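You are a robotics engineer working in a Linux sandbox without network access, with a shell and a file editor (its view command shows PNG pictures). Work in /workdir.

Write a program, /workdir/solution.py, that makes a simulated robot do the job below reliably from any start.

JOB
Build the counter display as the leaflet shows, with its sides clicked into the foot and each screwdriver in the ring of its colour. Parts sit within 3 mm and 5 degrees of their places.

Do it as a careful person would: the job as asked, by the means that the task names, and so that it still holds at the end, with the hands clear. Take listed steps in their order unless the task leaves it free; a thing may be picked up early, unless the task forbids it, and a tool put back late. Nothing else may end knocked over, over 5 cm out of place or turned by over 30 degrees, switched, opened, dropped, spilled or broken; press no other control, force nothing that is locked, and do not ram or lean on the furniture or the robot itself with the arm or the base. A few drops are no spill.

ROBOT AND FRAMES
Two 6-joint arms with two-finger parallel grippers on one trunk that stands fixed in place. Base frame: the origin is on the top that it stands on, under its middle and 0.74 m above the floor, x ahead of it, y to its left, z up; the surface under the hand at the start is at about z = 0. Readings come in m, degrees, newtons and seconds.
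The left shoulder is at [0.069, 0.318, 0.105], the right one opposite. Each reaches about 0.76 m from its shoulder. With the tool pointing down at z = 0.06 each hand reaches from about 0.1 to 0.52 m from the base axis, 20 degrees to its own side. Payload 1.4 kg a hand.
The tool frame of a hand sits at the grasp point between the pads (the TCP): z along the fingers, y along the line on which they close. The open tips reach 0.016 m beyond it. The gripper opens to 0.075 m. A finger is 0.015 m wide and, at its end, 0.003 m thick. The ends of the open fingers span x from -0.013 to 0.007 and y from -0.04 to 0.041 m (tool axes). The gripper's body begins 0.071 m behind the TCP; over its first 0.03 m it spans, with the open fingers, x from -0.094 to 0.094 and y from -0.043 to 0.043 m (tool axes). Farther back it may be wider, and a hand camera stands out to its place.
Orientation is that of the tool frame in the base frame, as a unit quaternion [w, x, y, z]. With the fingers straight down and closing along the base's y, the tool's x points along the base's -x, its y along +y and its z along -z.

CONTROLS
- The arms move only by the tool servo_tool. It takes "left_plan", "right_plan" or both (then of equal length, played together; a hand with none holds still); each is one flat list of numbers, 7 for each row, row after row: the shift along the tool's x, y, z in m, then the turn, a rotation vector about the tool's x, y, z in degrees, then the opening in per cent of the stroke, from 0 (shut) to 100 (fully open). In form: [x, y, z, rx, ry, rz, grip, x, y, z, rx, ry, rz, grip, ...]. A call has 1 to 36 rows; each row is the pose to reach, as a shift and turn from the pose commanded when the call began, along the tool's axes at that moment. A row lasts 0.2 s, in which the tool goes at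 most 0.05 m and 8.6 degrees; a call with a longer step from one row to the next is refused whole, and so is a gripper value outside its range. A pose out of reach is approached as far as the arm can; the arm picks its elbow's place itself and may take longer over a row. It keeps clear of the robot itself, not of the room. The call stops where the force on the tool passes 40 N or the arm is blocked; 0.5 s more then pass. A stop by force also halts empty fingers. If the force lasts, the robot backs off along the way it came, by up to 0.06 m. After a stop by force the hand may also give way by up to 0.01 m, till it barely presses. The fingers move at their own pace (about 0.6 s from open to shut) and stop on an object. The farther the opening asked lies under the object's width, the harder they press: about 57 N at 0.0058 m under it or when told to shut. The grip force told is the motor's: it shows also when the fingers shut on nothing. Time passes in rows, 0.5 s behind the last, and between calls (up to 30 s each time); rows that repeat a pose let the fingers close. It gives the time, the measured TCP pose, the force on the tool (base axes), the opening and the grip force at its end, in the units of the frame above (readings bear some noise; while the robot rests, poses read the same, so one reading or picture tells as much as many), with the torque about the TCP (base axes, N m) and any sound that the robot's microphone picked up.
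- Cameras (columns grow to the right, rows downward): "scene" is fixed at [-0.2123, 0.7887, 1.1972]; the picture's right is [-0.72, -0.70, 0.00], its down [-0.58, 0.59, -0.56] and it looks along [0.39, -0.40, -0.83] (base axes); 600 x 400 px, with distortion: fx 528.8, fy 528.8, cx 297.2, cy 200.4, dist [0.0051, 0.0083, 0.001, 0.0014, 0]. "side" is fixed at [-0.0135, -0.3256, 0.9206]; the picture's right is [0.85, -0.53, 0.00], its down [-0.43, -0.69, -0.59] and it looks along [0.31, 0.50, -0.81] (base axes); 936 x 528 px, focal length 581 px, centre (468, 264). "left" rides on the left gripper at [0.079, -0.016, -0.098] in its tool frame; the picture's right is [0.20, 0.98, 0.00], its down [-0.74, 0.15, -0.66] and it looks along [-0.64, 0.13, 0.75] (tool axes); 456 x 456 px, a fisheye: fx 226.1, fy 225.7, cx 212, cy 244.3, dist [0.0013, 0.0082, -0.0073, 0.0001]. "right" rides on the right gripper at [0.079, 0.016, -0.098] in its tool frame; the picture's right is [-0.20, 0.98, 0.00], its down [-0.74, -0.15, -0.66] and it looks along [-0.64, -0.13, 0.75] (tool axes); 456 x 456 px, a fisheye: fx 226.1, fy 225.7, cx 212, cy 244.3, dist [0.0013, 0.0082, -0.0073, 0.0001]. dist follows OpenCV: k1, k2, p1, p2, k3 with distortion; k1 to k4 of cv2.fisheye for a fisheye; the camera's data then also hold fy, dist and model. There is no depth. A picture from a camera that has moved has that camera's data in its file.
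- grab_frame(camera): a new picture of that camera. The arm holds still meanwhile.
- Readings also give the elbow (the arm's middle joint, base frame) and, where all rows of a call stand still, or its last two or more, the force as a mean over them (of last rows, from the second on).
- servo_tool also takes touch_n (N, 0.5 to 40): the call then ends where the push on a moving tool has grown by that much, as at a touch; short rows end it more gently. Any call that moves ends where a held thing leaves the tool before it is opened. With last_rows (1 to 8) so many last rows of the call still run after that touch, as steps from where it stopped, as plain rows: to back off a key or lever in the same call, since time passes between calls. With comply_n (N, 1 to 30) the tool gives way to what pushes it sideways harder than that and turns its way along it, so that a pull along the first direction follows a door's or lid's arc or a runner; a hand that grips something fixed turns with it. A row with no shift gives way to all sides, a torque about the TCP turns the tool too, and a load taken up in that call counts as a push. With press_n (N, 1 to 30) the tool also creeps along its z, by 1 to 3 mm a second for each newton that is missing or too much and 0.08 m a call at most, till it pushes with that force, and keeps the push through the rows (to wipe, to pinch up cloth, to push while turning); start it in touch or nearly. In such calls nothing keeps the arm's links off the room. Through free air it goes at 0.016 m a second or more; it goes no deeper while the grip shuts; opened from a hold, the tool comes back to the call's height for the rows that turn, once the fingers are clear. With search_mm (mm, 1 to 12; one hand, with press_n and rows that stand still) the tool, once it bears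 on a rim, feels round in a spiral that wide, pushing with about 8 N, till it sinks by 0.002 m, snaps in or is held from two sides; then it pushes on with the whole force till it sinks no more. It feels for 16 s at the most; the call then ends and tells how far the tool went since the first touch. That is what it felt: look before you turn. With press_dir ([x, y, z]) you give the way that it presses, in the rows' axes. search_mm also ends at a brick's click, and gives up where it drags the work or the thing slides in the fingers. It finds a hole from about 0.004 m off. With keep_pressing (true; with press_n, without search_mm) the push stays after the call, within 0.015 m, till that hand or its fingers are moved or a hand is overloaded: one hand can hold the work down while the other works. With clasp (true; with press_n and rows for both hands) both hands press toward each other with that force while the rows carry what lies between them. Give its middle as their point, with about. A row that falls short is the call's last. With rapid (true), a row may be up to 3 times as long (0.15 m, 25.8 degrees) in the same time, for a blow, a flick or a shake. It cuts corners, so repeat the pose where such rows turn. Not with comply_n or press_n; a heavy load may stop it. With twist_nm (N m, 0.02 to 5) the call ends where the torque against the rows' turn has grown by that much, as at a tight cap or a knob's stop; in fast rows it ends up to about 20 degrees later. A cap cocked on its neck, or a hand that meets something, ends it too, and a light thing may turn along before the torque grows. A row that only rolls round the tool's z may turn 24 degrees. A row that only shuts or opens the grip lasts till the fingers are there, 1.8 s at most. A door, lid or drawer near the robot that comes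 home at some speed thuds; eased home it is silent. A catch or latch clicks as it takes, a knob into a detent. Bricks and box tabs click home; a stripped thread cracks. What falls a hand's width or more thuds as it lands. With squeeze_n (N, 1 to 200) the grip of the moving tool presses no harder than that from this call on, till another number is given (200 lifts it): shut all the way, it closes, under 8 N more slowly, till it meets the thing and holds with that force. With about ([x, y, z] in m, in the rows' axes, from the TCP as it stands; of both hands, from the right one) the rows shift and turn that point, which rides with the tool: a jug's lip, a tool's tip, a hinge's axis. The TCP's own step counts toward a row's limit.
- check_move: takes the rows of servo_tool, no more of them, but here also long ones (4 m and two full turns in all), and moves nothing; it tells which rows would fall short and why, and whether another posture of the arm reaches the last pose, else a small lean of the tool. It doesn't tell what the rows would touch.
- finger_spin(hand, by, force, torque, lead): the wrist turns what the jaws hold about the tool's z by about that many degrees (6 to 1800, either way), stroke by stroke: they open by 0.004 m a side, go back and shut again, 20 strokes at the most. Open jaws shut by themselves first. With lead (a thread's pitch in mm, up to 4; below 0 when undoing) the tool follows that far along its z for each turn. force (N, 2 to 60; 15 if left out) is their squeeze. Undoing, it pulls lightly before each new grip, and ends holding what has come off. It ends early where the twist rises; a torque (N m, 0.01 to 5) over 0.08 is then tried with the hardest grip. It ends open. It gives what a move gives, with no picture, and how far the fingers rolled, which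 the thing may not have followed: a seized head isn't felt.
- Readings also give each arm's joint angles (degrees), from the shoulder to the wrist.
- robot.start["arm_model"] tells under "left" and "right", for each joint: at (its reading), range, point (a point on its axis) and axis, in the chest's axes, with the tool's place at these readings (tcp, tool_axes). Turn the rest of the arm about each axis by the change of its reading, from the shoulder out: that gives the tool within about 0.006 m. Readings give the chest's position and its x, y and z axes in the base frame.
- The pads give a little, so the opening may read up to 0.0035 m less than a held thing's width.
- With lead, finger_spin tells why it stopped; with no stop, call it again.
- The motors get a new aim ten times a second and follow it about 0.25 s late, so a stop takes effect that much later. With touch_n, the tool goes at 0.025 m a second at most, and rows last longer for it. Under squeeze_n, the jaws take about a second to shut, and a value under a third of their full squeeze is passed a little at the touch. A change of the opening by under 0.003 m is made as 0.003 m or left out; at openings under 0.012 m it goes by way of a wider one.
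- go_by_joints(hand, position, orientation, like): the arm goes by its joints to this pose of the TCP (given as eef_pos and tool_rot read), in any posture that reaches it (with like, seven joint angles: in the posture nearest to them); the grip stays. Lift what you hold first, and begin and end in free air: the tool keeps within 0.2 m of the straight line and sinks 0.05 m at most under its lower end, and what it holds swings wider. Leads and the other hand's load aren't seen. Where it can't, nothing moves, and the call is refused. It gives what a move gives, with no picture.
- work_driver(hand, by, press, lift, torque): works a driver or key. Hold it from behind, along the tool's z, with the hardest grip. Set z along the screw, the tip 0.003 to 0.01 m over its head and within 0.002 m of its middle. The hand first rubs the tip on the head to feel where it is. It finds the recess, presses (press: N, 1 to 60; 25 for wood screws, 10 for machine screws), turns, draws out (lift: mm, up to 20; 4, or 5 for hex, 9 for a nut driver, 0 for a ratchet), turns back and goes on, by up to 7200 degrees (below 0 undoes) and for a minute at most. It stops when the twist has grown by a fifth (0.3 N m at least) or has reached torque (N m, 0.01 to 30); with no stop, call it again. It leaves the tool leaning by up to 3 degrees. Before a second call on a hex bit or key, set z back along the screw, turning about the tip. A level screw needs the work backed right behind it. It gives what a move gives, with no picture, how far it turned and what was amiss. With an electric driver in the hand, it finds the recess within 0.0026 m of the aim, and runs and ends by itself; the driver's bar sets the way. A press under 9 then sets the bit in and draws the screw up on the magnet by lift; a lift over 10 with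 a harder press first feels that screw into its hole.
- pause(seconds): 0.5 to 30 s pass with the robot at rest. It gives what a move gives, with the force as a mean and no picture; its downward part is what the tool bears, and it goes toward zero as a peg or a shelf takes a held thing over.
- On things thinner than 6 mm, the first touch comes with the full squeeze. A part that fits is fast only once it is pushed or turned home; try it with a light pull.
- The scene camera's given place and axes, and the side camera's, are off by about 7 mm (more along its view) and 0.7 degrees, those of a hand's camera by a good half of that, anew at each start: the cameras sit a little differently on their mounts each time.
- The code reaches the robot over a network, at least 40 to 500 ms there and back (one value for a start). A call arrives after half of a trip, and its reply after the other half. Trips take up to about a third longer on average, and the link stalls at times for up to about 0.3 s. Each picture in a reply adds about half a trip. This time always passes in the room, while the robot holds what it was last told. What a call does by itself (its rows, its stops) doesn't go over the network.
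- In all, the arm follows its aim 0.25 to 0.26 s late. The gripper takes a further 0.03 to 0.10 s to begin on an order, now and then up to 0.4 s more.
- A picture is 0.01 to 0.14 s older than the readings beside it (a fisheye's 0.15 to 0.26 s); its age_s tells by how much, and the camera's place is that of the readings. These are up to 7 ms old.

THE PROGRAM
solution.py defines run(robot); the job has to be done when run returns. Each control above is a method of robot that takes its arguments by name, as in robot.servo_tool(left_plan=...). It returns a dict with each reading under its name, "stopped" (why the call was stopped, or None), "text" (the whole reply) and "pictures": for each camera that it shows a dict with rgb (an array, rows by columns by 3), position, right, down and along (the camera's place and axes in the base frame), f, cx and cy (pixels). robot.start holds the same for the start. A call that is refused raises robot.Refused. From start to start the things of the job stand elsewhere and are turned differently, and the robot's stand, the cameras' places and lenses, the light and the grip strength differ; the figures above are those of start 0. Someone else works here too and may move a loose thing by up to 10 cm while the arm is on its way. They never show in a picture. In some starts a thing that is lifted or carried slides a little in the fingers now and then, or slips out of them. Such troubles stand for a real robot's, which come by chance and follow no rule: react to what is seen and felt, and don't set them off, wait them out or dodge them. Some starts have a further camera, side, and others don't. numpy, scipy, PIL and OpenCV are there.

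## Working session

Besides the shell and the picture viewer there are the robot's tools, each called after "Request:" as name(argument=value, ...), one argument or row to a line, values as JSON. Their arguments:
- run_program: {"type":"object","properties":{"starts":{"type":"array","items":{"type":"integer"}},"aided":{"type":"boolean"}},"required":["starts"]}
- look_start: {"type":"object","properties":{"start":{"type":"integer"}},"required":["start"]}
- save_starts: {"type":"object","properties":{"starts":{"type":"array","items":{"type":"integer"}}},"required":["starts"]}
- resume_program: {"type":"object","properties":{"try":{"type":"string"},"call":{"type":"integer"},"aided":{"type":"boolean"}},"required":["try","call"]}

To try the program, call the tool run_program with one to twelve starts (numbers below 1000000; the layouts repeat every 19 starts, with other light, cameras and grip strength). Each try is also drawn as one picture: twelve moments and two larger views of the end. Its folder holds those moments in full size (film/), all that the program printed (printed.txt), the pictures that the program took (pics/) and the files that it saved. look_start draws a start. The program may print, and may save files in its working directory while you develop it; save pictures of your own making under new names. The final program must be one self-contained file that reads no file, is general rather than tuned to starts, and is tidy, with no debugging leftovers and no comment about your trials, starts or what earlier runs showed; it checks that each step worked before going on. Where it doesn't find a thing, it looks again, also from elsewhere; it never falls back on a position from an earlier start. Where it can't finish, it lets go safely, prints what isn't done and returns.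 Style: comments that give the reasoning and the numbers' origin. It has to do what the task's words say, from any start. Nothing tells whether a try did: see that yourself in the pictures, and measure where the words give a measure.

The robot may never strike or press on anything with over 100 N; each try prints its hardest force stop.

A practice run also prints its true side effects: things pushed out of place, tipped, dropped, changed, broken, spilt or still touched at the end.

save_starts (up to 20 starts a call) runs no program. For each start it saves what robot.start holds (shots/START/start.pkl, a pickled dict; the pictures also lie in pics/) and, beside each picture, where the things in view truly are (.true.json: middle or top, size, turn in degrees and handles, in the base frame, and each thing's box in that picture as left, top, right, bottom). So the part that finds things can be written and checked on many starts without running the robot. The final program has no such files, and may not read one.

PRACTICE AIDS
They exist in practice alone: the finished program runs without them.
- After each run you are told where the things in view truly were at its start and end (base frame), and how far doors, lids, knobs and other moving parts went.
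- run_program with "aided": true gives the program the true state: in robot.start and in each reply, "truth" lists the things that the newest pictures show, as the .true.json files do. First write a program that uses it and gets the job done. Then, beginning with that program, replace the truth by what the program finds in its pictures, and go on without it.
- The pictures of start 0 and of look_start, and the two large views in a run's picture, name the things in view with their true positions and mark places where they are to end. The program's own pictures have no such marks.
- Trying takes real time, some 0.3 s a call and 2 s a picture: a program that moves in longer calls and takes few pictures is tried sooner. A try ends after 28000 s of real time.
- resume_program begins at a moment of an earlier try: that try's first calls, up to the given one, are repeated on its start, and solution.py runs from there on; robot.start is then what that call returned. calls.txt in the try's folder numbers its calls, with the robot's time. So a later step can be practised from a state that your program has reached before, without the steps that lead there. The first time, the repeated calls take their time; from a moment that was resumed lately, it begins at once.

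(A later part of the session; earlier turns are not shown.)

```bash
cd /workdir; cat src/h_job.py
```

```text
# ---------------------------------------------------------------------------------------------
# The job
# ---------------------------------------------------------------------------------------------

WEIGHT = 1.2   # N, about each part's; so much is handed to its seat before the fingers open


class Seat:
    """Where a part goes. `goals` are its equally good final poses in the base part's axes, `points`
    those of its points that enter the openings, `entry` the height over the goal at which they meet
    the rims, `play` the clearance there in x and y (m), and `loose` how far off it may come to rest
    once it is in. It is let go `drop` over the goal, leaning by `lean`; the hand may brush `ignore`."""

    def __init__(self, part, base, goals, points, entry, play, loose, drop=0.0, lean=0, ignore=()):
        self.part, self.base, self.goals = part, base, np.reshape(goals, (-1, 4, 4))
        self.points, self.entry, self.play, self.loose = np.array(points, float), entry, np.array(play), loose
        self.drop, self.lean, self.ignore, self.goal = drop, turn(1, lean), ignore, self.goals[0]
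        self.rise = entry + 0.015 - drop   # from so far over its release the part comes straight down
        self.arm = self.hand = None        # the arm that brings it, and the hand's pose that was planned
        self.misses, self.done = 0, False

    def releases(self):
        return self.base.place() @ up(self.drop) @ self.goals @ self.lean

    def offsets(self):
        """How far the entering points are off their final places, in the base part's axes."""
        return carry(inverse(self.base.place()) @ self.part.place(), self.points) - carry(self.goal, self.points)

    def astray(self):
        """Whether the part is too far off: the job allows 3 mm, and a picture may be wrong by 1 mm."""
        return np.abs(self.offsets()).max() > 0.002

    def needs_fetching(self):
        """Not so if the part was let go there, or slipped out right over its place: then a look comes first."""
        part = self.part
        if part.pose is None:
            return self.arm is None or gap(part.lost, self.base.place() @ self.goal)[0] > self.entry + 0.03
        return part.parent is not self.base or (part.name == "sign" and part.lost is None and self.astray())

    def tool(self, height, spot=(0, 0)):
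        """The hand's pose that holds the part this high over its goal."""
        return self.base.place() @ shift(*spot, height) @ self.goal @ self.lean @ inverse(self.part.pose)


ENDS = [(0, -SIDE_Y * MM, 0), (0, SIDE_Y * MM, 0)]


def side_seat(side, base, goal):
    return Seat(side, base, goal, [(0, 0, -TAB_DEPTH * MM)], TAB_DEPTH * MM, (0.0025, 0.0005), spread(1, 1))


def rest_seat(panel, rest):
    """A panel's own slot in the rest."""
    if panel.name != "sign":
        return side_seat(panel, rest, IN_REST[panel.name])
    goal = IN_REST["sign"]
    return Seat(panel, rest, goal @ turn(2, np.array([0, 180])), ENDS, REST_TOP * MM - goal[2, 3], (0.003, 0.001), spread(2, 2))


def seats(things):
    """The leaflet's steps 2 to 7, in its order."""
    foot = things["foot"]
    out = [side_seat(things[name], foot, shift(0, y * MM, FOOT_TOP * MM))
           for name, y in (("first side", SIDE_Y), ("second side", -SIDE_Y))]
    # For the rear finger to clear the upper rail, the lower one leans forward. At 8 degrees its
    # slots take up to 9 mm of the tenons; it is let go at 6 and slides down the rest by itself.
    out += [Seat(things[name], foot, shift(x * MM, 0, (FOOT_TOP + z) * MM), ENDS, TENON_HEIGHT * MM,
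                 (0.0015, 0.0005), spread((0.4, 0.4, 4), (1.5, 1, 0.1)), *way)
            for (name, (x, z)), way in zip(STEPS.items(), [(), (0.01, -8, [things["three-hole rail"]])])]
    out.append(Seat(things["sign"], foot, shift(FORK_X * MM, 0, (FOOT_TOP + FORK_BOTTOM) * MM) @ turn(2, np.array([0, 180])),
                    ENDS, (POST_TOP - FORK_BOTTOM) * MM, (0.0015, 0.01), spread((0.3, 4, 0.3), (0.1, 1, 0.1))))
    for name, colour in DRIVERS.items():
        rail, shaft = next(rail for rail in RINGS if colour in RINGS[rail]), things[name].shape.shaft
        goals = shift(0, RINGS[rail][colour] * MM, RAIL_TOP * MM) @ turn(2, np.arange(0, 360, 10))
        out.append(Seat(things[name], things[rail], goals, [(0, 0, -shaft)], shaft, (0.002, 0.002), spread(1, (2, 2, 8))))
    return out


class Builder(Handler):
    def __init__(self, robot):
        super().__init__(robot)
        self.seats = seats(self.things)
        self.friction = 4.0   # N, a first guess for sliding the foot

    def face_front(self):
        """Finds the foot's front: pale lettering runs 60 mm either way from the middle of that face."""
        foot = self.things["foot"]
        y, z = grid(np.arange(-115, 116, 5.0), [10, 13, 16])
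        face, middle, ends = np.c_[np.full(len(y), -66.0), y, z] * MM, np.abs(y) < 55, np.abs(y) > 75
        flips = (0, 180)
        for arm, k in self.viewpoints(*((carry(pose, face[::8]), -pose[:3, 0]) for pose in foot.place() @ turn(2, flips))):
            picture = self.watch(arm, foot)[0]
            eye, points = arm.camera.place(), carry(foot.place() @ turn(2, flips[k]), face)
            pixels = picture.pixels(carry(inverse(eye), points))
            seen = picture.within(pixels) & ~hidden(eye[:3, 3], points, join(self.world.boxes(), self.world.arm_boxes()))
            green = sample(picture.rgb, pixels[None])[0, :, 1]   # purple has little of it
            if min((seen & middle).sum(), (seen & ends).sum()) > 12:
                paler = green[seen & middle].mean() / np.median(green[seen & ends])
                foot.turn_over(turn(2, flips[k] + 180 * (paler < 1.3)))
                return
        raise Trouble("the foot's front can't be seen")

    def slide(self, way):
        """Pinches the foot and slides it along a way, as far as one hold serves and the foot follows."""
        foot, holds, arms = self.things["foot"], foot_holds(), list(self.arms.values())
        tools = (way @ holds.poses[:, None]).reshape(-1, 4, 4)
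        ratings = np.array([Space(self.world, arm, holds.opening, ignore=[foot], others=False).rate(
            tools, tools @ shift(z=-holds.back)).reshape(-1, len(way)) for arm in arms])
        counts = np.logical_and.accumulate(ratings > GOOD, -1).sum(-1)
        k, j = np.unravel_index((counts - 20 * holds.costs + ratings.mean(-1) - 99 * (counts < 3)).argmax(), counts.shape)
        arm, hold = arms[k], holds.poses[j]
        if counts[k, j] < 3:
            raise Trouble("no hand can slide the foot")
        self.park(self.other(arm))
        if not self.reach(arm, foot, hold, holds):
            return
        self.grip(arm, 0)
        for poses in np.array_split(way[1:counts[k, j]], counts[k, j] // 3):
            if abs(arm.width - holds.width) > 0.005:
                break
            foot.attach(arm)
            try:
                for pose in poses:
                    self.drag(arm, pose, hold)
                self.bear(arm, arm.place())
            finally:
                arm.loosen(2 * SLOP)   # what is left of the pull bends the arm
                foot.loosen(spread(2, 3), hold)
                foot.settle(*foot.shape.stances[0])
            self.examine([arm], foot, spread((4, 4, 0), (0, 0, 5)), hold)
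            moved, turned = gap(foot.place(), poses[-1])
            if moved > 0.025 or turned > 15:
                break
        self.grip(arm, holds.opening)
        self.move(arm, arm.place() @ shift(z=-holds.back - 0.03), 0.005, pace=0.008)
        self.watch(arm, foot)

    def drag(self, arm, pose, hold):
        """One step of a slide. Friction would bend the arm by 30 mm, so it is added to the aim: it
        acts against the step as if at 75 mm, the mean radius of the foot's underside. How strong it
        is, is learnt from how far the foot falls short."""
        def way_left():
            level = arm.place() @ inverse(hold)
            x, y = carry(inverse(pose), level[:3, 3])[:2]
            return -np.array([x, y, 0.075 * np.radians(heading((inverse(pose) @ level)[:3, 0]))])

        for _ in range(3):
            x, y, spin = direction = unit(way_left())
            self.exert(arm, pose @ hold, self.friction * np.array([x, y, 0, 0, 0, 0.075 * spin]) @ adjoint(inverse(pose)), 0.006)
            self.friction = np.clip(self.friction + 120 * way_left() @ direction, 1, 14)
            if np.linalg.norm(way_left()) < 0.006:
                break

    def outlook(self):
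        """How well the arms reach the hardest seat as the foot now lies, the holds of last resort left aside."""
        before, ratings = self.world.save(), []
        for seat in self.seats:
            planner = Planner(self.world, seat.part, seat.releases(), seat.rise, seat.ignore)
            ratings.append(planner.wanted[:, planner.holds.costs < 1].max())
            seat.part.reset(seat.base, seat.goal, seat.loose)
        self.world.restore(before)
        return min(ratings)

    def set_foot(self):
        """Step 1. The arms can only build with the front roughly toward them and at a fair
        distance, so a foot that lies otherwise is slid there."""
        foot = self.things["foot"]
        for _ in range(10):
            if foot.lost is not None:
                self.search(foot)
            if abs(heading(foot.place()[:3, 0])) < 25 and self.outlook() > 0.3:
                return
            self.put_down()
            way, asides = turning_way(self.world)
            if asides:
                thing, spots = asides.popitem()
                holds = holds_for(thing)
                self.lay_down(thing, spots[self.obtain(thing, lambda: spots, holds.lift)], holds)
            else:
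                self.slide(way)
        raise Trouble("the foot would not slide to where the arms can build")

    def post(self, seat):
        """Sends the free hand to where its camera shows the held part and its openings, across the pads."""
        arm, helper = seat.arm, self.other(seat.arm)
        rims = carry(seat.base.place() @ up(seat.entry + MM) @ seat.goal, seat.points)
        points = np.vstack([carry(seat.part.place(), seat.part.shape.skin(0.1)), *np.linspace(rims, rims + [0, 0, 0.03], 8)])
        across = arm.place()[:3, 1]
        facing = unit(across * np.sign(across @ (helper.base[:3, 3] - rims[0])) + [0, 0, 0.5])
        later = [arm.solve(seat.tool(seat.drop) @ shift(z=-back))[0] for back in (0, 0.06)]
        score, joints = plan_view(self.world, helper, points, facing, [None, *later])
        if score > 0:
            self.travel(helper, joints)

    def sight_in(self, seat):
        """Measures the held part against its base with both hands' cameras."""
        arm, root, planned = seat.arm, seat.base.root(), seat.base.place()
        root.loosen(spread((0.5, 0.5, 0), (0, 0, 0.2)))
        views = self.inspect(arm, self.other(arm))
        if max(borne_out(sights, root) for sights in views) < 0.5:
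            root.lose()
            raise Trouble(f"the {root.name} is not where it was")
        if max(borne_out(sights, seat.part) for sights in views) < 0.4:
            raise Trouble(f"the {seat.part.name} can't be made out in the hand")
        moved, turned = gap(planned, seat.base.place())
        if moved > 0.012 or turned > 5:
            raise Trouble(f"the {root.name} has been moved")
        # A driver may hang at any turn, so if it has rolled in the pads, the hand needn't follow.
        seat.goal = seat.goals[gap(seat.goals @ inverse(seat.part.pose), seat.hand)[1].argmin()]

    def engage(self, seat, depth=0.007):
        """Gets the part into its openings. The arm rests less exactly than their play, so it pecks:
        each miss rules out the place where it came down. Gives the place that let it in."""
        arm, above = seat.arm, seat.entry + 0.005
        spots = np.stack(grid(*[np.linspace(-0.004, 0.004, 33)] * 2), -1)
        odds = 1 / (1 + (spots ** 2).sum(1) / 0.0012 ** 2) ** 2
        hits = 1 / (1 + (((spots[:, None] - spots) / (seat.play + 0.0003)) ** 4).sum(-1))
        for _ in range(14):
            spot = spots[(hits @ odds).argmax()]
            self.move(arm, seat.tool(above, spot), 0.002, pace=0.006)
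            self.sight_in(seat)
            self.move(arm, seat.tool(above, spot), 0.001)
            where = seat.offsets().mean(0)[:2]
            for force in (0,) if seat.drop else (0, 4):   # just inside, friction may hold it
                self.bear(arm, seat.tool(seat.entry - depth, spot), force, pace=0.002)
                if seat.offsets()[:, 2].mean() > seat.entry - 0.2 * depth:
                    break
                arm.loosen(SLOP)   # a rim may bend the arm, which the readings don't tell
                self.sight_in(seat)
                if seat.offsets()[:, 2].max() < seat.entry - 0.4 * depth:
                    return seat.offsets().mean(0)[:2] * (seat.play < 0.005)
            odds *= 1 - 0.7 * hits[np.linalg.norm(spots - where, axis=1).argmin()]
            self.bear(arm, seat.tool(above, spot))
        raise Trouble(f"the {seat.part.name} does not go in")

    def sink(self, seat, spot):
        """Lowers a part that is in its openings, in stages, so that a jam is felt before it builds up force."""
        arm = seat.arm
        for height in [*np.arange(seat.entry - 0.018, 0.008, -0.028), seat.drop]:
            self.bear(arm, seat.tool(height, spot), WEIGHT * (height == 0), pace=0.005)
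            if seat.offsets()[:, 2].min() > height + 0.008:
                self.bear(arm, seat.tool(seat.entry + 0.008, spot))
                raise Trouble(f"the {seat.part.name} jams")

    def click(self, seat, spot):
        """Pushes a side home, harder and harder till its catch is heard. So hard a push may be stopped
        as blocked. That is passed over: to draw back after the click would lift the foot."""
        def push(force):
            with contextlib.suppress(Trouble):
                self.bear(seat.arm, seat.tool(0, spot), force)

        for newtons in range(5, 35, 5):
            push(newtons)
            if "snap" in self.sounds or "click" in self.sounds:
                push(0)
                return
        self.bear(seat.arm, seat.tool(seat.entry + 0.008, spot))
        raise Trouble(f"the {seat.part.name} did not click")

    def centre(self, seat, spot):
        """The sign has no stop along its forks, so it is set down anew till it is seen in the middle."""
        arm = seat.arm
        for _ in range(6):
            self.sight_in(seat)
            if abs(seat.offsets()[:, 1].mean()) < 0.0008:
                return
            self.move(arm, seat.tool(0.008, spot), 0.001, pace=0.005)
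            self.bear(arm, seat.tool(0, spot), WEIGHT)

    def release(self, seat):
        """Lets the part go and draws the fingers off it. They open most for the sign: a stretched arm
        strays 6 mm on the way back, and a finger that brushed the sign would drag it along its forks."""
        part, arm, rear = seat.part, seat.arm, seat.part.place() @ shift(0.02, 0, 0.006)
        part.reset(seat.base, seat.goal, seat.loose)
        self.grip(arm, arm.width + (0.005 if seat.drop else 0.03 if part.name == "sign" else 0.014))
        if seat.drop:   # more lean, about the rear finger's tip, frees it from between the rails
            self.bear(arm, rear @ shift(0.001) @ turn(1, -5) @ inverse(rear) @ arm.place())
        self.move(arm, arm.place() @ shift(z=-holds_for(part).back), 0.005, pace=0.008)

    def press(self, seat, force):
        """A rail that tips as it is let go wedges on its tenons. The shut fingers, turned as they
        held it, push on its highest part: the edge, beyond the 20 mm tenons, levers it free."""
        slope = (inverse(seat.base.place() @ seat.goal) @ seat.part.place())[2, :2]
        x, y = np.clip(slope * [1, 4], [-0.015, -0.06], [0.015, 0.06])
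        tips = shift(*-seat.hand[:3, 3]) @ seat.hand @ shift(z=-TIP_REACH)

        def tool(height):
            return seat.base.place() @ seat.goal @ shift(x, y, height + RAIL_TOP * MM) @ seat.lean @ tips

        self.move(seat.arm, tool(0.035))
        self.grip(seat.arm, 0)
        self.move(seat.arm, tool(0.02), 0.001, pace=0.006)
        self.bear(seat.arm, tool(0), force)
        self.bear(seat.arm, tool(0.035))
        self.grip(seat.arm, 0.04)

    def confirm(self, seat):
        """Looks at a part that has been let go, with both hands unless its own sees it edge-on. If
        they don't see it, they look from elsewhere."""
        part, front = seat.part, unit(seat.base.place()[:3, :3] @ [-1, 0, 1])
        part.reset(seat.base, seat.goal, seat.loose)
        elsewhere = ([arm] for arm, _ in self.viewpoints((carry(part.place(), part.shape.skin(0.1)), front)))
        for arms in itertools.chain([[seat.arm] * (not part.shape.flat) + [self.other(seat.arm)]], elsewhere):
            if max(borne_out(sights, part) for sights in self.examine(arms, part, spread((3, 3, 7), 3))) > 0.45:
                return
        seat.done = False
        part.lose()
        self.search(part)   # if it is nowhere else, the next attempt looks at its place again
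        raise Trouble(f"the {part.name} is not in its place")

    def hover(self, seat):
        """Brings the part over its place. A long move ends up to 20 mm off, and the part may have slid
        in the pads on the way, so it ends well up, and farther in front if that gives more room."""
        arm, (front, height) = seat.arm, grid([0, 0.02], [0.018, 0.03, 0.043])
        tools = seat.tool(seat.entry + height, (-front, 0))
        joints, room = arm.solve(tools)
        gaps = np.minimum(self.space(arm).clearance(joints), 0.015) + 0.1 * (height - front)
        self.go(arm, tools[np.where(room > 3, gaps, -1).argmax()])

    def insert(self, seat):
        """Fetches the part and lowers it into its openings. Gives the place that let it in."""
        seat.goal = seat.goals[self.obtain(seat.part, seat.releases, seat.rise, seat.ignore)]
        seat.arm, seat.hand = seat.part.parent, seat.goal @ inverse(seat.part.pose)
        seat.misses += 1
        if seat.misses > 1:   # it may sit in the pads otherwise than the hand's own camera made out
            self.post(seat)
            self.inspect(seat.arm, self.other(seat.arm))
        self.park(self.other(seat.arm))
        self.hover(seat)
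        self.post(seat)
        self.sight_in(seat)
        self.sounds = ""
        spot = self.engage(seat)
        self.sink(seat, spot)
        seat.misses = 0
        return spot

    def install(self, seat):
        part = seat.part
        if seat is self.seats[0] and part.parent is not seat.base:   # someone may have moved the foot since
            self.set_foot()
        if seat.misses > 1 and part.name not in IN_REST:   # another hold may show it better
            seat.misses = 0
            self.put_down()
        if seat.needs_fetching():
            spot = self.insert(seat)
            if part.name == "sign":
                self.centre(seat, spot)
            elif part.name in IN_REST:
                self.click(seat, spot)
            self.release(seat)
        self.confirm(seat)
        for force in (6, 10, 14):
            if part.name in RINGS and seat.offsets()[:, 2].max() > 0.002:
                self.press(seat, force)
                self.confirm(seat)
        # A clicked side or a hanging driver can't be partly in place.
        if part.name in (*RINGS, "sign") and seat.astray():
            raise Trouble(f"the {part.name} sits {np.abs(seat.offsets()).max() / MM:.1f} mm off its place")
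        if part.name not in DRIVERS:   # its fit holds it more exactly than a picture tells
            along = seat.offsets()[:, 1].mean() * (part.name == "sign")
            part.reset(seat.base, shift(y=along) @ seat.goal, spread(0.2, 0.1))
        seat.done = True

    def put_down(self):
        """Empties the hands: a panel goes back into the rest, anything else onto a free spot."""
        for thing in filter(None, map(self.held, self.arms.values())):
            if thing.name in IN_REST:
                seat = rest_seat(thing, self.things["rest"])
                self.insert(seat)
                self.release(seat)
            else:
                self.lay_down(thing, Planner(self.world, thing, thing.place()[None], 0).spot(), holds_for(thing))

    def review(self):
        """Looks over the finished display, as a later step may have knocked a driver out or pushed
        the sign along. Such parts are marked as not done."""
        foot, sign = self.things["foot"], next(seat for seat in self.seats if seat.part.name == "sign")
        points = np.vstack([carry(part.place(), part.shape.skin(0.1)) for part in self.world.members(foot)])
        unseen = [seat for seat in self.seats if seat.part.name in DRIVERS]
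        sign.part.loosen(spread((0, 2, 0), 0))
        for arm, _ in self.viewpoints((points[::4], unit(foot.place()[:3, :3] @ [-1, 0, 1]))):
            sights = self.watch(arm, foot)[1].values()
            unseen = [seat for seat in unseen if borne_out(sights, seat.part) < 0.45]
            if not unseen:
                break
        for seat in unseen:
            seat.done = False
        # Behind the drivers it is hard to get at, so it is only taken anew at the job's limit.
        sign.done = np.abs(sign.offsets()).max() < 0.0028

    def insist(self, step, *arguments):
        """Does a step, and begins it anew from wherever things are if something goes wrong. Gives
        whether it was done."""
        self.berth = 0.0
        for attempt in range(8):
            try:
                if attempt:
                    self.recover()
                step(*arguments)
                return True
            except (Trouble, ValueError) as trouble:   # a ValueError is a fit without a solution
                print(f"{step.__name__}: {trouble}")
        return False

    def withdraw(self):
        """Takes the hands away. What no place could be found for is lowered till it touches."""
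        for arm in self.arms.values():
            thing = self.held(arm)
            if thing:
                with contextlib.suppress(Trouble):
                    self.play(arm, between(arm.aim, up(0.02 - arm.aim[2, 3]) @ arm.aim, np.linspace(0, 1, 26)), touch_n=4)
                self.grip(arm, STROKE)
                thing.attach(None)
                self.recover()
            self.park(arm)

    def install_all(self):
        return all(self.insist(self.install, seat) for seat in self.seats if not seat.done)

    def build(self):
        finished = (all(map(self.insist, (self.survey, self.face_front, self.set_foot)))
                    and self.install_all() and self.insist(self.review) and self.install_all())
        self.insist(self.put_down)
        self.insist(self.withdraw)
        if finished:
            print("The display is built.")
        else:
            print("Not done:", ", ".join(seat.part.name for seat in self.seats if not seat.done) or "the last look over it")


def run(robot):
    Builder(robot).build()
```

```bash
cd /workdir; cat src/g_handling.py src/e_robot.py
```

```text
# ---------------------------------------------------------------------------------------------
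# Taking and placing parts
# ---------------------------------------------------------------------------------------------

SLIDE = spread((4.5, 0.6, 4.5), (1.2, 4.5, 1.2))   # in the tool's axes: a held thing slides along the pads
EMPTY = 0.002   # shut fingers read less than this; on the thinnest part they read 0.004 m


class Handler(Worker):
    def park(self, arm):
        if np.abs(arm.read_joints - PARK[arm.name]).max() > 5:
            self.travel(arm, PARK[arm.name])

    def other(self, arm):
        return next(each for each in self.arms.values() if each is not arm)

    def go(self, arm, tool):
        self.travel(arm, self.posture(arm, tool))

    def watch(self, arm, *wanted):
        """Looks, and follows what has been moved on the table: the wanted things, or what they stand
        on, and whatever else is not where it was."""
        picture, sights = self.look(arm.name)
        roots = [thing.root() for thing in wanted]
        roots += [thing.root() for thing, sight in sights.items()
                  if sight.share > 0.4 and borne_out(sights.values(), thing.root()) < 0.55]
        moved = [root for root in dict.fromkeys(roots) if root.shape and root.name != "leaflet"
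                 and self.world.find_near(picture, root, sights.values())]
        return self.look(arm.name, picture) if moved else (picture, sights)

    def viewpoints(self, *targets):
        """Brings the empty hands, the best view first, to where they see one of the targets (points
        and the direction that they face). Yields the arm and the target's number each time."""
        views = [(*plan_view(self.world, arm, *target), arm, k)
                 for arm in self.arms.values() if not self.held(arm) for k, target in enumerate(targets)]
        for score, joints, arm, k in sorted(views, key=lambda view: -view[0]):
            if score > 0:
                self.park(self.other(arm))
                self.travel(arm, joints)
                yield arm, k

    def examine(self, arms, thing, sigma, about=np.eye(4)):
        """Looks with each of these hands at a thing that may be off by `sigma` about a frame in its
        axes. Gives the sights of each picture."""
        def looks(pictures):
            for arm, picture in zip(arms, pictures):
                if thing.parent in self.arms.values() and not (thing.shape.flat and thing.parent is arm):
                    thing.loosen(sigma / 3, about)
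                yield self.look(arm.name, picture) if picture else self.watch(arm)

        views = list(looks([None] * len(arms)))
        own = [sights[thing] for _, sights in views if thing in sights and not sights[thing].edge_on]
        if own and self.world.refit(own, sigma, about):
            views = list(looks([picture for picture, _ in views]))
        return [sights.values() for _, sights in views]

    def inspect(self, arm, *helpers):
        """Looks at a held thing, which may have slid in the pads, and at what lies round it. The
        hand's own camera sees the pads edge-on, so a helping hand's has the last word."""
        thing = self.held(arm)
        if arm.width < EMPTY:
            raise Trouble(f"the {thing.name} is not in the hand")
        return self.examine([arm, *helpers], thing, SLIDE, inverse(thing.pose))

    def search(self, thing):
        """Looks for a missing thing with the fixed cameras and from above, first from the postures
        nearest to where it was."""
        last, mark = thing.lost[:3, 3], 0
        views = [(self.arms[hand], np.array(joints, float)) for sweeps in SWEEPS for hand in HANDS for joints in sweeps[hand]]

        def off_centre(view):
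            eye = view[0].tool(view[1]) @ view[0].camera.pose
            local = carry(inverse(eye), last)
            return np.linalg.norm(local) * (2 - unit(local)[2]) ** 3

        for name in self.world.cameras:
            if name not in HANDS and thing.name not in DRIVERS:
                mark = self.world.find(self.look(name)[0], thing, *TABLE, mark)
        for arm, joints in sorted(views, key=off_centre):
            if not self.held(arm) and self.space(arm, others=False).clearance(joints[None])[0] > TRAVEL_GAP:
                self.park(self.other(arm))
                self.travel(arm, joints)
                picture, sights = self.watch(arm)
                if thing in sights and sights[thing].share > 0.5 and borne_out(sights.values(), thing) > 0.7:
                    thing.lost = None   # only the view had been poor
                    return
                found = self.world.find(picture, thing, *TABLE, mark)
                if found > SURE or found == mark > 0:
                    return
                mark = found
        if thing.lost is not None:
            raise Trouble(f"the {thing.name} is nowhere to be seen")

    def reach(self, arm, thing, hold, holds):
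        """Brings the open fingers round a thing, with a look at each stage. Gives up, with False,
        if the thing turns out to lie elsewhere."""
        planned = thing.place()

        def tool(back):
            return thing.place() @ hold @ shift(z=-back)

        self.grip(arm, holds.opening)
        far = holds.back + 0.05
        self.go(arm, tool(far if self.space(arm).rate(tool(far)[None], need=0.01)[0] > 0 else holds.back))
        thing.loosen(spread(1, 0.5))
        if thing.parent is self.other(arm):
            self.inspect(thing.parent, arm)
        for back, last in ((holds.back, False), (0, False), (0, True)):
            if borne_out(self.watch(arm, thing)[1].values(), thing) < 0.25:
                if thing.parent is not self.other(arm):
                    thing.root().lose()
                raise Trouble(f"the {thing.name} is not where it was")
            moved, turned = gap(planned, thing.place())
            if moved > 0.015 or turned > 10:
                if last:
                    self.move(arm, arm.place() @ shift(z=-holds.back), 0.01)
                return False
            self.move(arm, tool(back), 0.0012 if last else min((holds.opening - holds.width) / 5, 0.003), pace=0.008)
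        return True

    def clamp(self, arm, thing, hold, holds):
        """Shuts the fingers. They centre the thing and turn it flat to their pads."""
        slip = to_step(inverse(arm.place()) @ thing.place() @ hold) * [1, 0, 1, 0, 1, 0]
        self.grip(arm, 0)
        if arm.width < EMPTY or abs(arm.width - holds.width) > 0.004:   # the pads give up to 3.5 mm
            self.grip(arm, holds.opening)
            raise Trouble(f"the fingers missed the {thing.name}")
        thing.reset(arm, from_step(slip) @ inverse(hold), np.zeros(6))
        thing.loosen(spread((0.5, 0.4, 0.5), (0.7, 0.5, 0.7)), inverse(thing.pose))

    def take(self, thing, planner):
        """Picks a thing up. Where the open fingers have no room, a narrow hold fetches it out to a free spot."""
        try:
            arm, hold = planner.pick()
        except Trouble:
            if thing.name in IN_REST or planner.wanted.max() <= 0:
                raise
            planner = Planner(self.world, thing, planner.spots()[0][:30], planner.holds.lift, narrow=True)
            arm, hold = planner.pick()
        self.park(self.other(arm))
        thing.tried.append((arm, hold))
        if not self.reach(arm, thing, hold, planner.holds):
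            thing.tried.pop()
            return
        support = thing.parent
        self.clamp(arm, thing, hold, planner.holds)
        start = arm.place()
        try:
            self.move(arm, up(planner.holds.lift) @ start, 0.006, pace=0.006)
        except HeldUp:   # it is wedged or hooked, and to pull on would drag along what it stands in
            self.bear(arm, start)
            thing.attach(support)
            self.grip(arm, planner.holds.opening)
            self.move(arm, start @ shift(z=-planner.holds.back), 0.005, pace=0.008)
            raise
        self.inspect(arm)

    def hand_over(self, thing, planner):
        giver, taker = thing.parent, self.other(thing.parent)
        joints, hold = planner.meeting(giver, taker)
        self.park(taker)
        self.travel(giver, joints)
        self.inspect(giver)
        if self.reach(taker, thing, hold, planner.holds):
            self.clamp(taker, thing, hold, planner.holds)
            self.grip(giver, planner.holds.opening)
            self.move(giver, giver.place() @ shift(z=-planner.holds.back - 0.02), 0.01)
            self.inspect(taker)
            self.park(giver)

    def lay_down(self, thing, spot, holds):
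        """Puts a held thing on the table or on the rest."""
        arm = thing.parent

        def tool(height):
            return up(height) @ spot @ inverse(thing.pose)

        self.go(arm, tool(holds.lift))
        self.inspect(arm)
        self.move(arm, tool(0.006), pace=0.006)
        self.bear(arm, tool(-0.001), pace=0.002)
        self.grip(arm, arm.width + LET_GO)
        stance, sigma = thing.shape.stances[0]
        thing.loosen(spread(1.5, 3))
        thing.settle(up(spot[2, 3] - stance[2, 3]) @ stance, sigma)
        self.move(arm, arm.place() @ shift(z=-holds.back), 0.005, pace=0.008)
        self.watch(arm, thing)

    def obtain(self, thing, goals, rise, ignore=()):
        """Gets a thing into a hand that can bring it to one of its goals, which a function gives, as
        they may move. Tells which."""
        for _ in range(8):
            for root in (self.things["foot"], thing.root()):
                if root.lost is not None:
                    self.search(root)
            planner = Planner(self.world, thing, goals(), rise, ignore)
            if thing.parent not in self.arms.values():
                self.take(thing, planner)
                continue
            ratings = planner.places(thing.parent, inverse(thing.pose)[None])[0]
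            if ratings.max() > 0.05:
                return ratings.argmax()
            if thing.name in IN_REST:
                self.hand_over(thing, planner)
            else:
                self.lay_down(thing, planner.spot(), planner.holds)
        raise Trouble(f"found no hold that brings the {thing.name} to its place")

    def recover(self):
        """After a trouble: notes what has left the hands, and draws them away from what they may touch."""
        for arm in self.arms.values():
            self.play(arm, [arm.aim] * 3)   # fingers that have just lost a thing take 0.6 s to shut
            thing = self.held(arm)
            if thing and arm.width < EMPTY:
                thing.lose(fallen=True)
            if not self.held(arm) and self.grips[arm.name] == 0:
                self.grip(arm, arm.width + 0.012)
            rise, back = grid([0, 0.025, 0.05], [0] if self.held(arm) else [0, 0.04])
            ways = up(rise) @ arm.place() @ shift(z=-back)
            joints, room = arm.solve(ways)
            gaps = np.minimum(self.space(arm).clearance(joints), 0.015) - 0.01 * (rise + back)
            best = np.argmax(np.where(room > 0, gaps, -1))
            if best:
                with contextlib.suppress(Trouble):   # the step's own way out may still be free
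                    self.move(arm, ways[best], 0.012, pace=0.006)
# ---------------------------------------------------------------------------------------------
# Moving and looking
# ---------------------------------------------------------------------------------------------

STROKE = 0.075
# Degrees that each joint gives per N m, measured by pressing: its motor's spring and its flex.
GIVE = np.array([0.72, 0.77, 0.87, 6.0, 6.3, 6.3])
PARK = {"left": np.array([70.0, -35, 105, 55, 0, 0]), "right": np.array([-45.0, -35, 105, 55, 0, 0])}
TABLE = (np.array([0.0, -0.65]), np.array([0.62, 0.9]))   # the part of the table that the arms reach
SURE = 1.35   # a mark from World.find that only the thing itself gets
# Postures that keep the hand over 0.24 m high. The second set is for what the first did not show.
SWEEPS = [{"left": [(10, -25, 95, 75, 0, 0), (-25, -15, 85, 80, -20, -45), (-60, -30, 100, 80, 15, 10),
                    (25, -5, 75, 80, 25, 50), (50, -40, 103, 82, -5, -10), (80, -30, 100, 80, -20, 20)],
           "right": [(5, -35, 100, 82, 0, 0), (35, -15, 85, 80, 20, 45), (65, -5, 75, 80, -20, -20)]},
          {"left": [(100, -10, 80, 80, 0, 60), (35, 5, 65, 80, 0, -60), (-10, -45, 104, 82, 0, 0),
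                    (-45, 5, 65, 80, 0, 60), (-70, -10, 80, 80, 0, -60)],
           "right": [(-20, -10, 80, 80, 0, -50), (25, -40, 103, 82, 0, 0), (50, 10, 60, 80, 0, 60)]}]


class Worker:
    def __init__(self, robot):
        self.robot, self.world = robot, World(robot.start)
        self.things, self.arms = self.world.things, self.world.arms
        self.grips = dict.fromkeys(HANDS, 100.0)
        self.sounds = ""
        self.berth = 0.0   # more room for the robot's own parts, once it has refused a way past them
        for hand in HANDS:
            self.world.fit_fingers(self.world.picture(hand, robot.start["pictures"][hand]))
        self.blank, self.orders = self.world.save(), itertools.cycle((1, -1))

    def play(self, arm, reads, grip=None, **options):
        """Sends poses, given as they would be read in free air. arm.aim is that pose for the present
        arm.command. Sag and friction set the two apart; that holds near by, and fades on a long way."""
        if grip is not None:
            self.grips[arm.name] = float(np.clip(100 * grip / STROKE, 0, 100))
        reads = np.array(reads)
        near = ramp(np.maximum.accumulate(stride(arm.aim, reads)), 0.35, 0.1)
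        commands = reads @ between(np.eye(4), inverse(arm.aim) @ arm.command, near)
        for k in range(0, len(reads), 26):   # so few rows never turn by half a turn
            steps = to_step(inverse(arm.command) @ commands[k:k + 26])
            rows = np.c_[steps[:, :3], np.degrees(steps[:, 3:]), np.full(len(steps), self.grips[arm.name])]
            try:
                reply = self.robot.servo_tool(**{arm.name + "_plan": rows.ravel().tolist()}, **options)
            except self.robot.Refused as refusal:
                raise Trouble(f"a move was refused: {refusal}") from None
            self.sounds += str(reply.get("heard", ""))
            for each in self.arms.values():
                each.note(reply)
            arm.aim, arm.command = reads[:k + 26][-1], commands[:k + 26][-1]
            # A row that falls short ends the call, and the command stays where the arm got to.
            short = "out of reach" in reply["text"] and stride(arm.aim, arm.read) > 0.008
            if reply["stopped"] or short:
                arm.aim = arm.command = arm.read
                self.berth += 0.01 * (short and "would meet" in reply["text"])
                raise Trouble(f"the {arm.name} arm was stopped: {reply['stopped'] or 'a pose is out of its reach'}")

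    def glide(self, arm, reads, slack, onward=False):
        """A move through free air. It teaches how far the arm comes to rest off its command, and
        counts as held up where that changes by more than the slack and what friction explains. That
        grows with the way and the reach, unless the move only goes onward with the last one. Sag
        turns the hand by under 4 degrees; twice that is a joint at its stop."""
        way = stride(np.array([arm.aim, *reads[:-1]]), np.array(reads)).sum()
        self.play(arm, reads)
        short, reach = gap(arm.aim, arm.read)[0], np.linalg.norm((arm.read - arm.base)[:2, 3])
        if short > slack + (0 if onward else min(0.6 * reach * way, 0.02)) or gap(arm.command, arm.read)[1] > 8:
            self.play(arm, self.line(arm, arm.read_joints))   # takes the push off
            arm.aim = arm.read
            raise HeldUp(f"the {arm.name} arm was held up {short / MM:.0f} mm from its aim")
        # Each rest scatters by about 0.8 mm, so a short move is believed only by half.
        arm.aim = between(arm.aim, arm.read, min(1.0, 0.5 + way / 0.04))

    def line(self, arm, joints, pace=0.012):
        """Readings on the straight way to a posture. The last is repeated, as the arm follows late."""
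        goal = link_poses(arm.base, joints)[-1]
        count = int(stride(arm.aim, goal) / pace) + 1
        return [*between(arm.aim, goal, np.arange(1, count + 1) / count), goal, goal]

    def posture(self, arm, tool):
        joints, room = arm.solve(tool)
        if room < -1 or not np.allclose(arm.tool(joints), tool, atol=0.003):
            raise Trouble(f"out of the {arm.name} arm's reach")
        return joints

    def move(self, arm, tool, tolerance=0.003, pace=0.012):
        """Goes straight to a true pose, then works off what friction left over."""
        for k in range(4):
            self.glide(arm, self.line(arm, self.posture(arm, tool), pace), max(2 * tolerance, 0.009), onward=k > 0)
            far, turned = gap(arm.place(), tool)
            if max(far, turned * 0.002) < tolerance:
                break

    def exert(self, arm, tool, wrench, pace):
        """Holds a true pose and exerts a force and a torque (about the base's origin). The joints
        are springs, so each is aimed beyond its place by its own share of the load; a plain aim
        along the force would tip the wrist."""
        joints = self.posture(arm, tool)
        self.play(arm, self.line(arm, joints + GIVE * (wrench @ joint_axes(*arm.truth(joints))), pace))

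    def bear(self, arm, tool, force=0.0, pace=0.004):
        """Holds a true pose and bears down with a force."""
        down = np.array([0, 0, -force])
        self.exert(arm, tool, np.r_[down, np.cross(tool[:3, 3], down)], pace)

    def held(self, arm):
        return next((thing for thing in self.world.known() if thing.parent is arm), None)

    def space(self, arm, **options):
        thing = self.held(arm)
        return Space(self.world, arm, arm.width, thing and (thing, thing.pose), berth=self.berth, **options)

    def travel(self, arm, joints):
        """Goes to a posture by a free way."""
        way, reads = self.space(arm).route(arm.read_joints, joints), self.line(arm, arm.read_joints)[:-3]
        for a, b in zip(way, way[1:]):
            poses = link_poses(arm.base, np.linspace(a, b, 20))[-1]
            far, turned = gap(poses[:-1], poses[1:])
            count = int(19 * max(far.max() / 0.036, turned.max() / 6.5) * np.pi / 2) + 1
            shares = (1 - np.cos(np.pi * np.arange(1, count + 1) / count)) / 2   # eases in and out
            reads += list(link_poses(arm.base, a + np.outer(shares, b - a))[-1])
        self.glide(arm, reads + reads[-1:] * 2, 0.01)
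        if not self.held(arm):   # an empty hand rests near its command, which mends the reckoning after a stop
            arm.command = between(arm.command, arm.read, 0.25)

    def grip(self, arm, width):
        self.play(arm, [arm.aim] * 2, width)

    def snap(self, name):
        return self.world.picture(name, self.robot.grab_frame(camera=name)["pictures"][name])

    def look(self, name, picture=None, ignore=()):
        """Fits a new picture. Gives the sights by thing; those that it doesn't bear out change nothing."""
        world, picture = self.world, picture or self.snap(name)
        things, doubted, aimed = [thing for thing in world.known() if thing.root() not in ignore], {}, False
        for thing in things:
            if thing.parent in self.arms.values():
                thing.loosen(spread(0.3, 0.3), inverse(thing.pose))
        while True:
            standing = [s.thing for s in world.sights(picture, things) if not s.thing.rides(picture.camera.parent)]
            if standing and (aimed or world.blur(picture, standing) > 4):
                world.aim(picture, standing)
            sights, cover = world.fit(picture, lambda: world.sights(picture, things), (10, 7, 5, 3, 2, 2))
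            weak = [sight for sight in sights if sight.support < 0.45]
            if not weak:
                world.commit(cover)
                break
            world.trial = np.zeros(len(world.trial))
            if not aimed and len(weak) > 0.5 * len(sights):
                aimed = True
                continue
            doubted.update({sight.thing: sight for sight in weak})
            things = [thing for thing in things if thing not in doubted]
        return picture, {**doubted, **{sight.thing: sight for sight in sights}}

    def rise(self, arm):
        """Straight up from the start, till the hand is above everything. That high, the wrist only
        reaches with the fingers tilted outward."""
        tool, yaw = arm.place(), turn(2, arm.read_joints[0])
        goal = shift(*tool[:2, 3], 0.29) @ yaw @ turn(1, -36) @ inverse(shift(*tool[:3, 3]) @ yaw) @ tool
        self.move(arm, goal, 0.02, pace=0.02)

    def discover(self, name, picture, marks):
        """Fits a picture to what is surely found, and looks in it for all else. The parts lie round
        the foot. Gives how many sure parts the picture contradicts."""
        world, foot, contradicted = self.world, self.things["foot"], 0
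        sights = self.look(name, picture, [thing for thing in marks if marks[thing] <= SURE])[1]
        before = world.save()   # a false find would bend the arm's errors its way, so the unsure are only tried
        sights = {**self.look(name, picture)[1], **sights}
        world.restore(before)
        for thing in marks:
            if thing in sights and sights[thing].support < 0.3 and sights[thing].worth.sum() > 20:
                contradicted += marks[thing] > SURE and thing.name != "leaflet"
                marks[thing] = 0
            if marks[thing] > SURE or not (picture.fisheye or thing.name in ("foot", "rest")):
                continue   # the fixed cameras are too far away for any but these two
            if thing.name == "rest":
                world.fill_rest()
            if thing is foot:
                marks[thing] = world.find(picture, thing, *TABLE, marks[thing])
            elif foot.pose is not None:
                middle = foot.place()[:2, 3]
                marks[thing] = world.find(picture, thing, np.maximum(TABLE[0], middle - 0.5),
                                          np.minimum(TABLE[1], middle + 0.5), marks[thing])
        return contradicted

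    def forget(self):
        """Goes back to what was known at the start, with new readings."""
        self.world.restore(self.blank)
        for arm in self.arms.values():
            self.play(arm, [arm.aim])
            arm.aim = arm.command = arm.read

    def survey(self):
        """Finds all parts. The sweeps, with the wrists turned this way and that, also show the arms'
        errors. Each new survey runs the other way round, so as not to repeat a mistake."""
        marks, contradicted = {thing: 0 for thing in self.things.values() if thing.name not in IN_REST}, 0
        for hand, arm in self.arms.items():
            if arm.place()[2, 3] < 0.2:
                self.rise(arm)
            self.travel(arm, PARK[hand])
        self.forget()
        order = next(self.orders)
        for name in self.world.cameras:
            if name not in HANDS:
                self.discover(name, self.snap(name), marks)
        for sweeps in SWEEPS:
            for hand in HANDS[::order]:
                for joints in sweeps[hand][::order]:
                    self.travel(self.arms[hand], np.array(joints, float))
                    picture = self.snap(hand)
                    self.world.fit_fingers(picture)
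                    contradicted += self.discover(hand, picture, marks)
                self.travel(self.arms[hand], PARK[hand])
            if contradicted > 2:   # one part may have been moved and one mistaken; more point to a wrong fit of an arm
                raise Trouble("the cameras disagree")
            if min(marks.values()) > SURE - 0.15:   # less may be a part's mere end at a picture's rim
                break
        missing = [thing.name for thing in marks if thing.pose is None and thing.name != "leaflet"]
        if missing:
            raise Trouble("not found: " + ", ".join(missing))
        across = [thing.place()[1, 3] for thing in self.world.known() if thing.name not in RINGS]
        self.world.breadth = (min(across), max(across))
```

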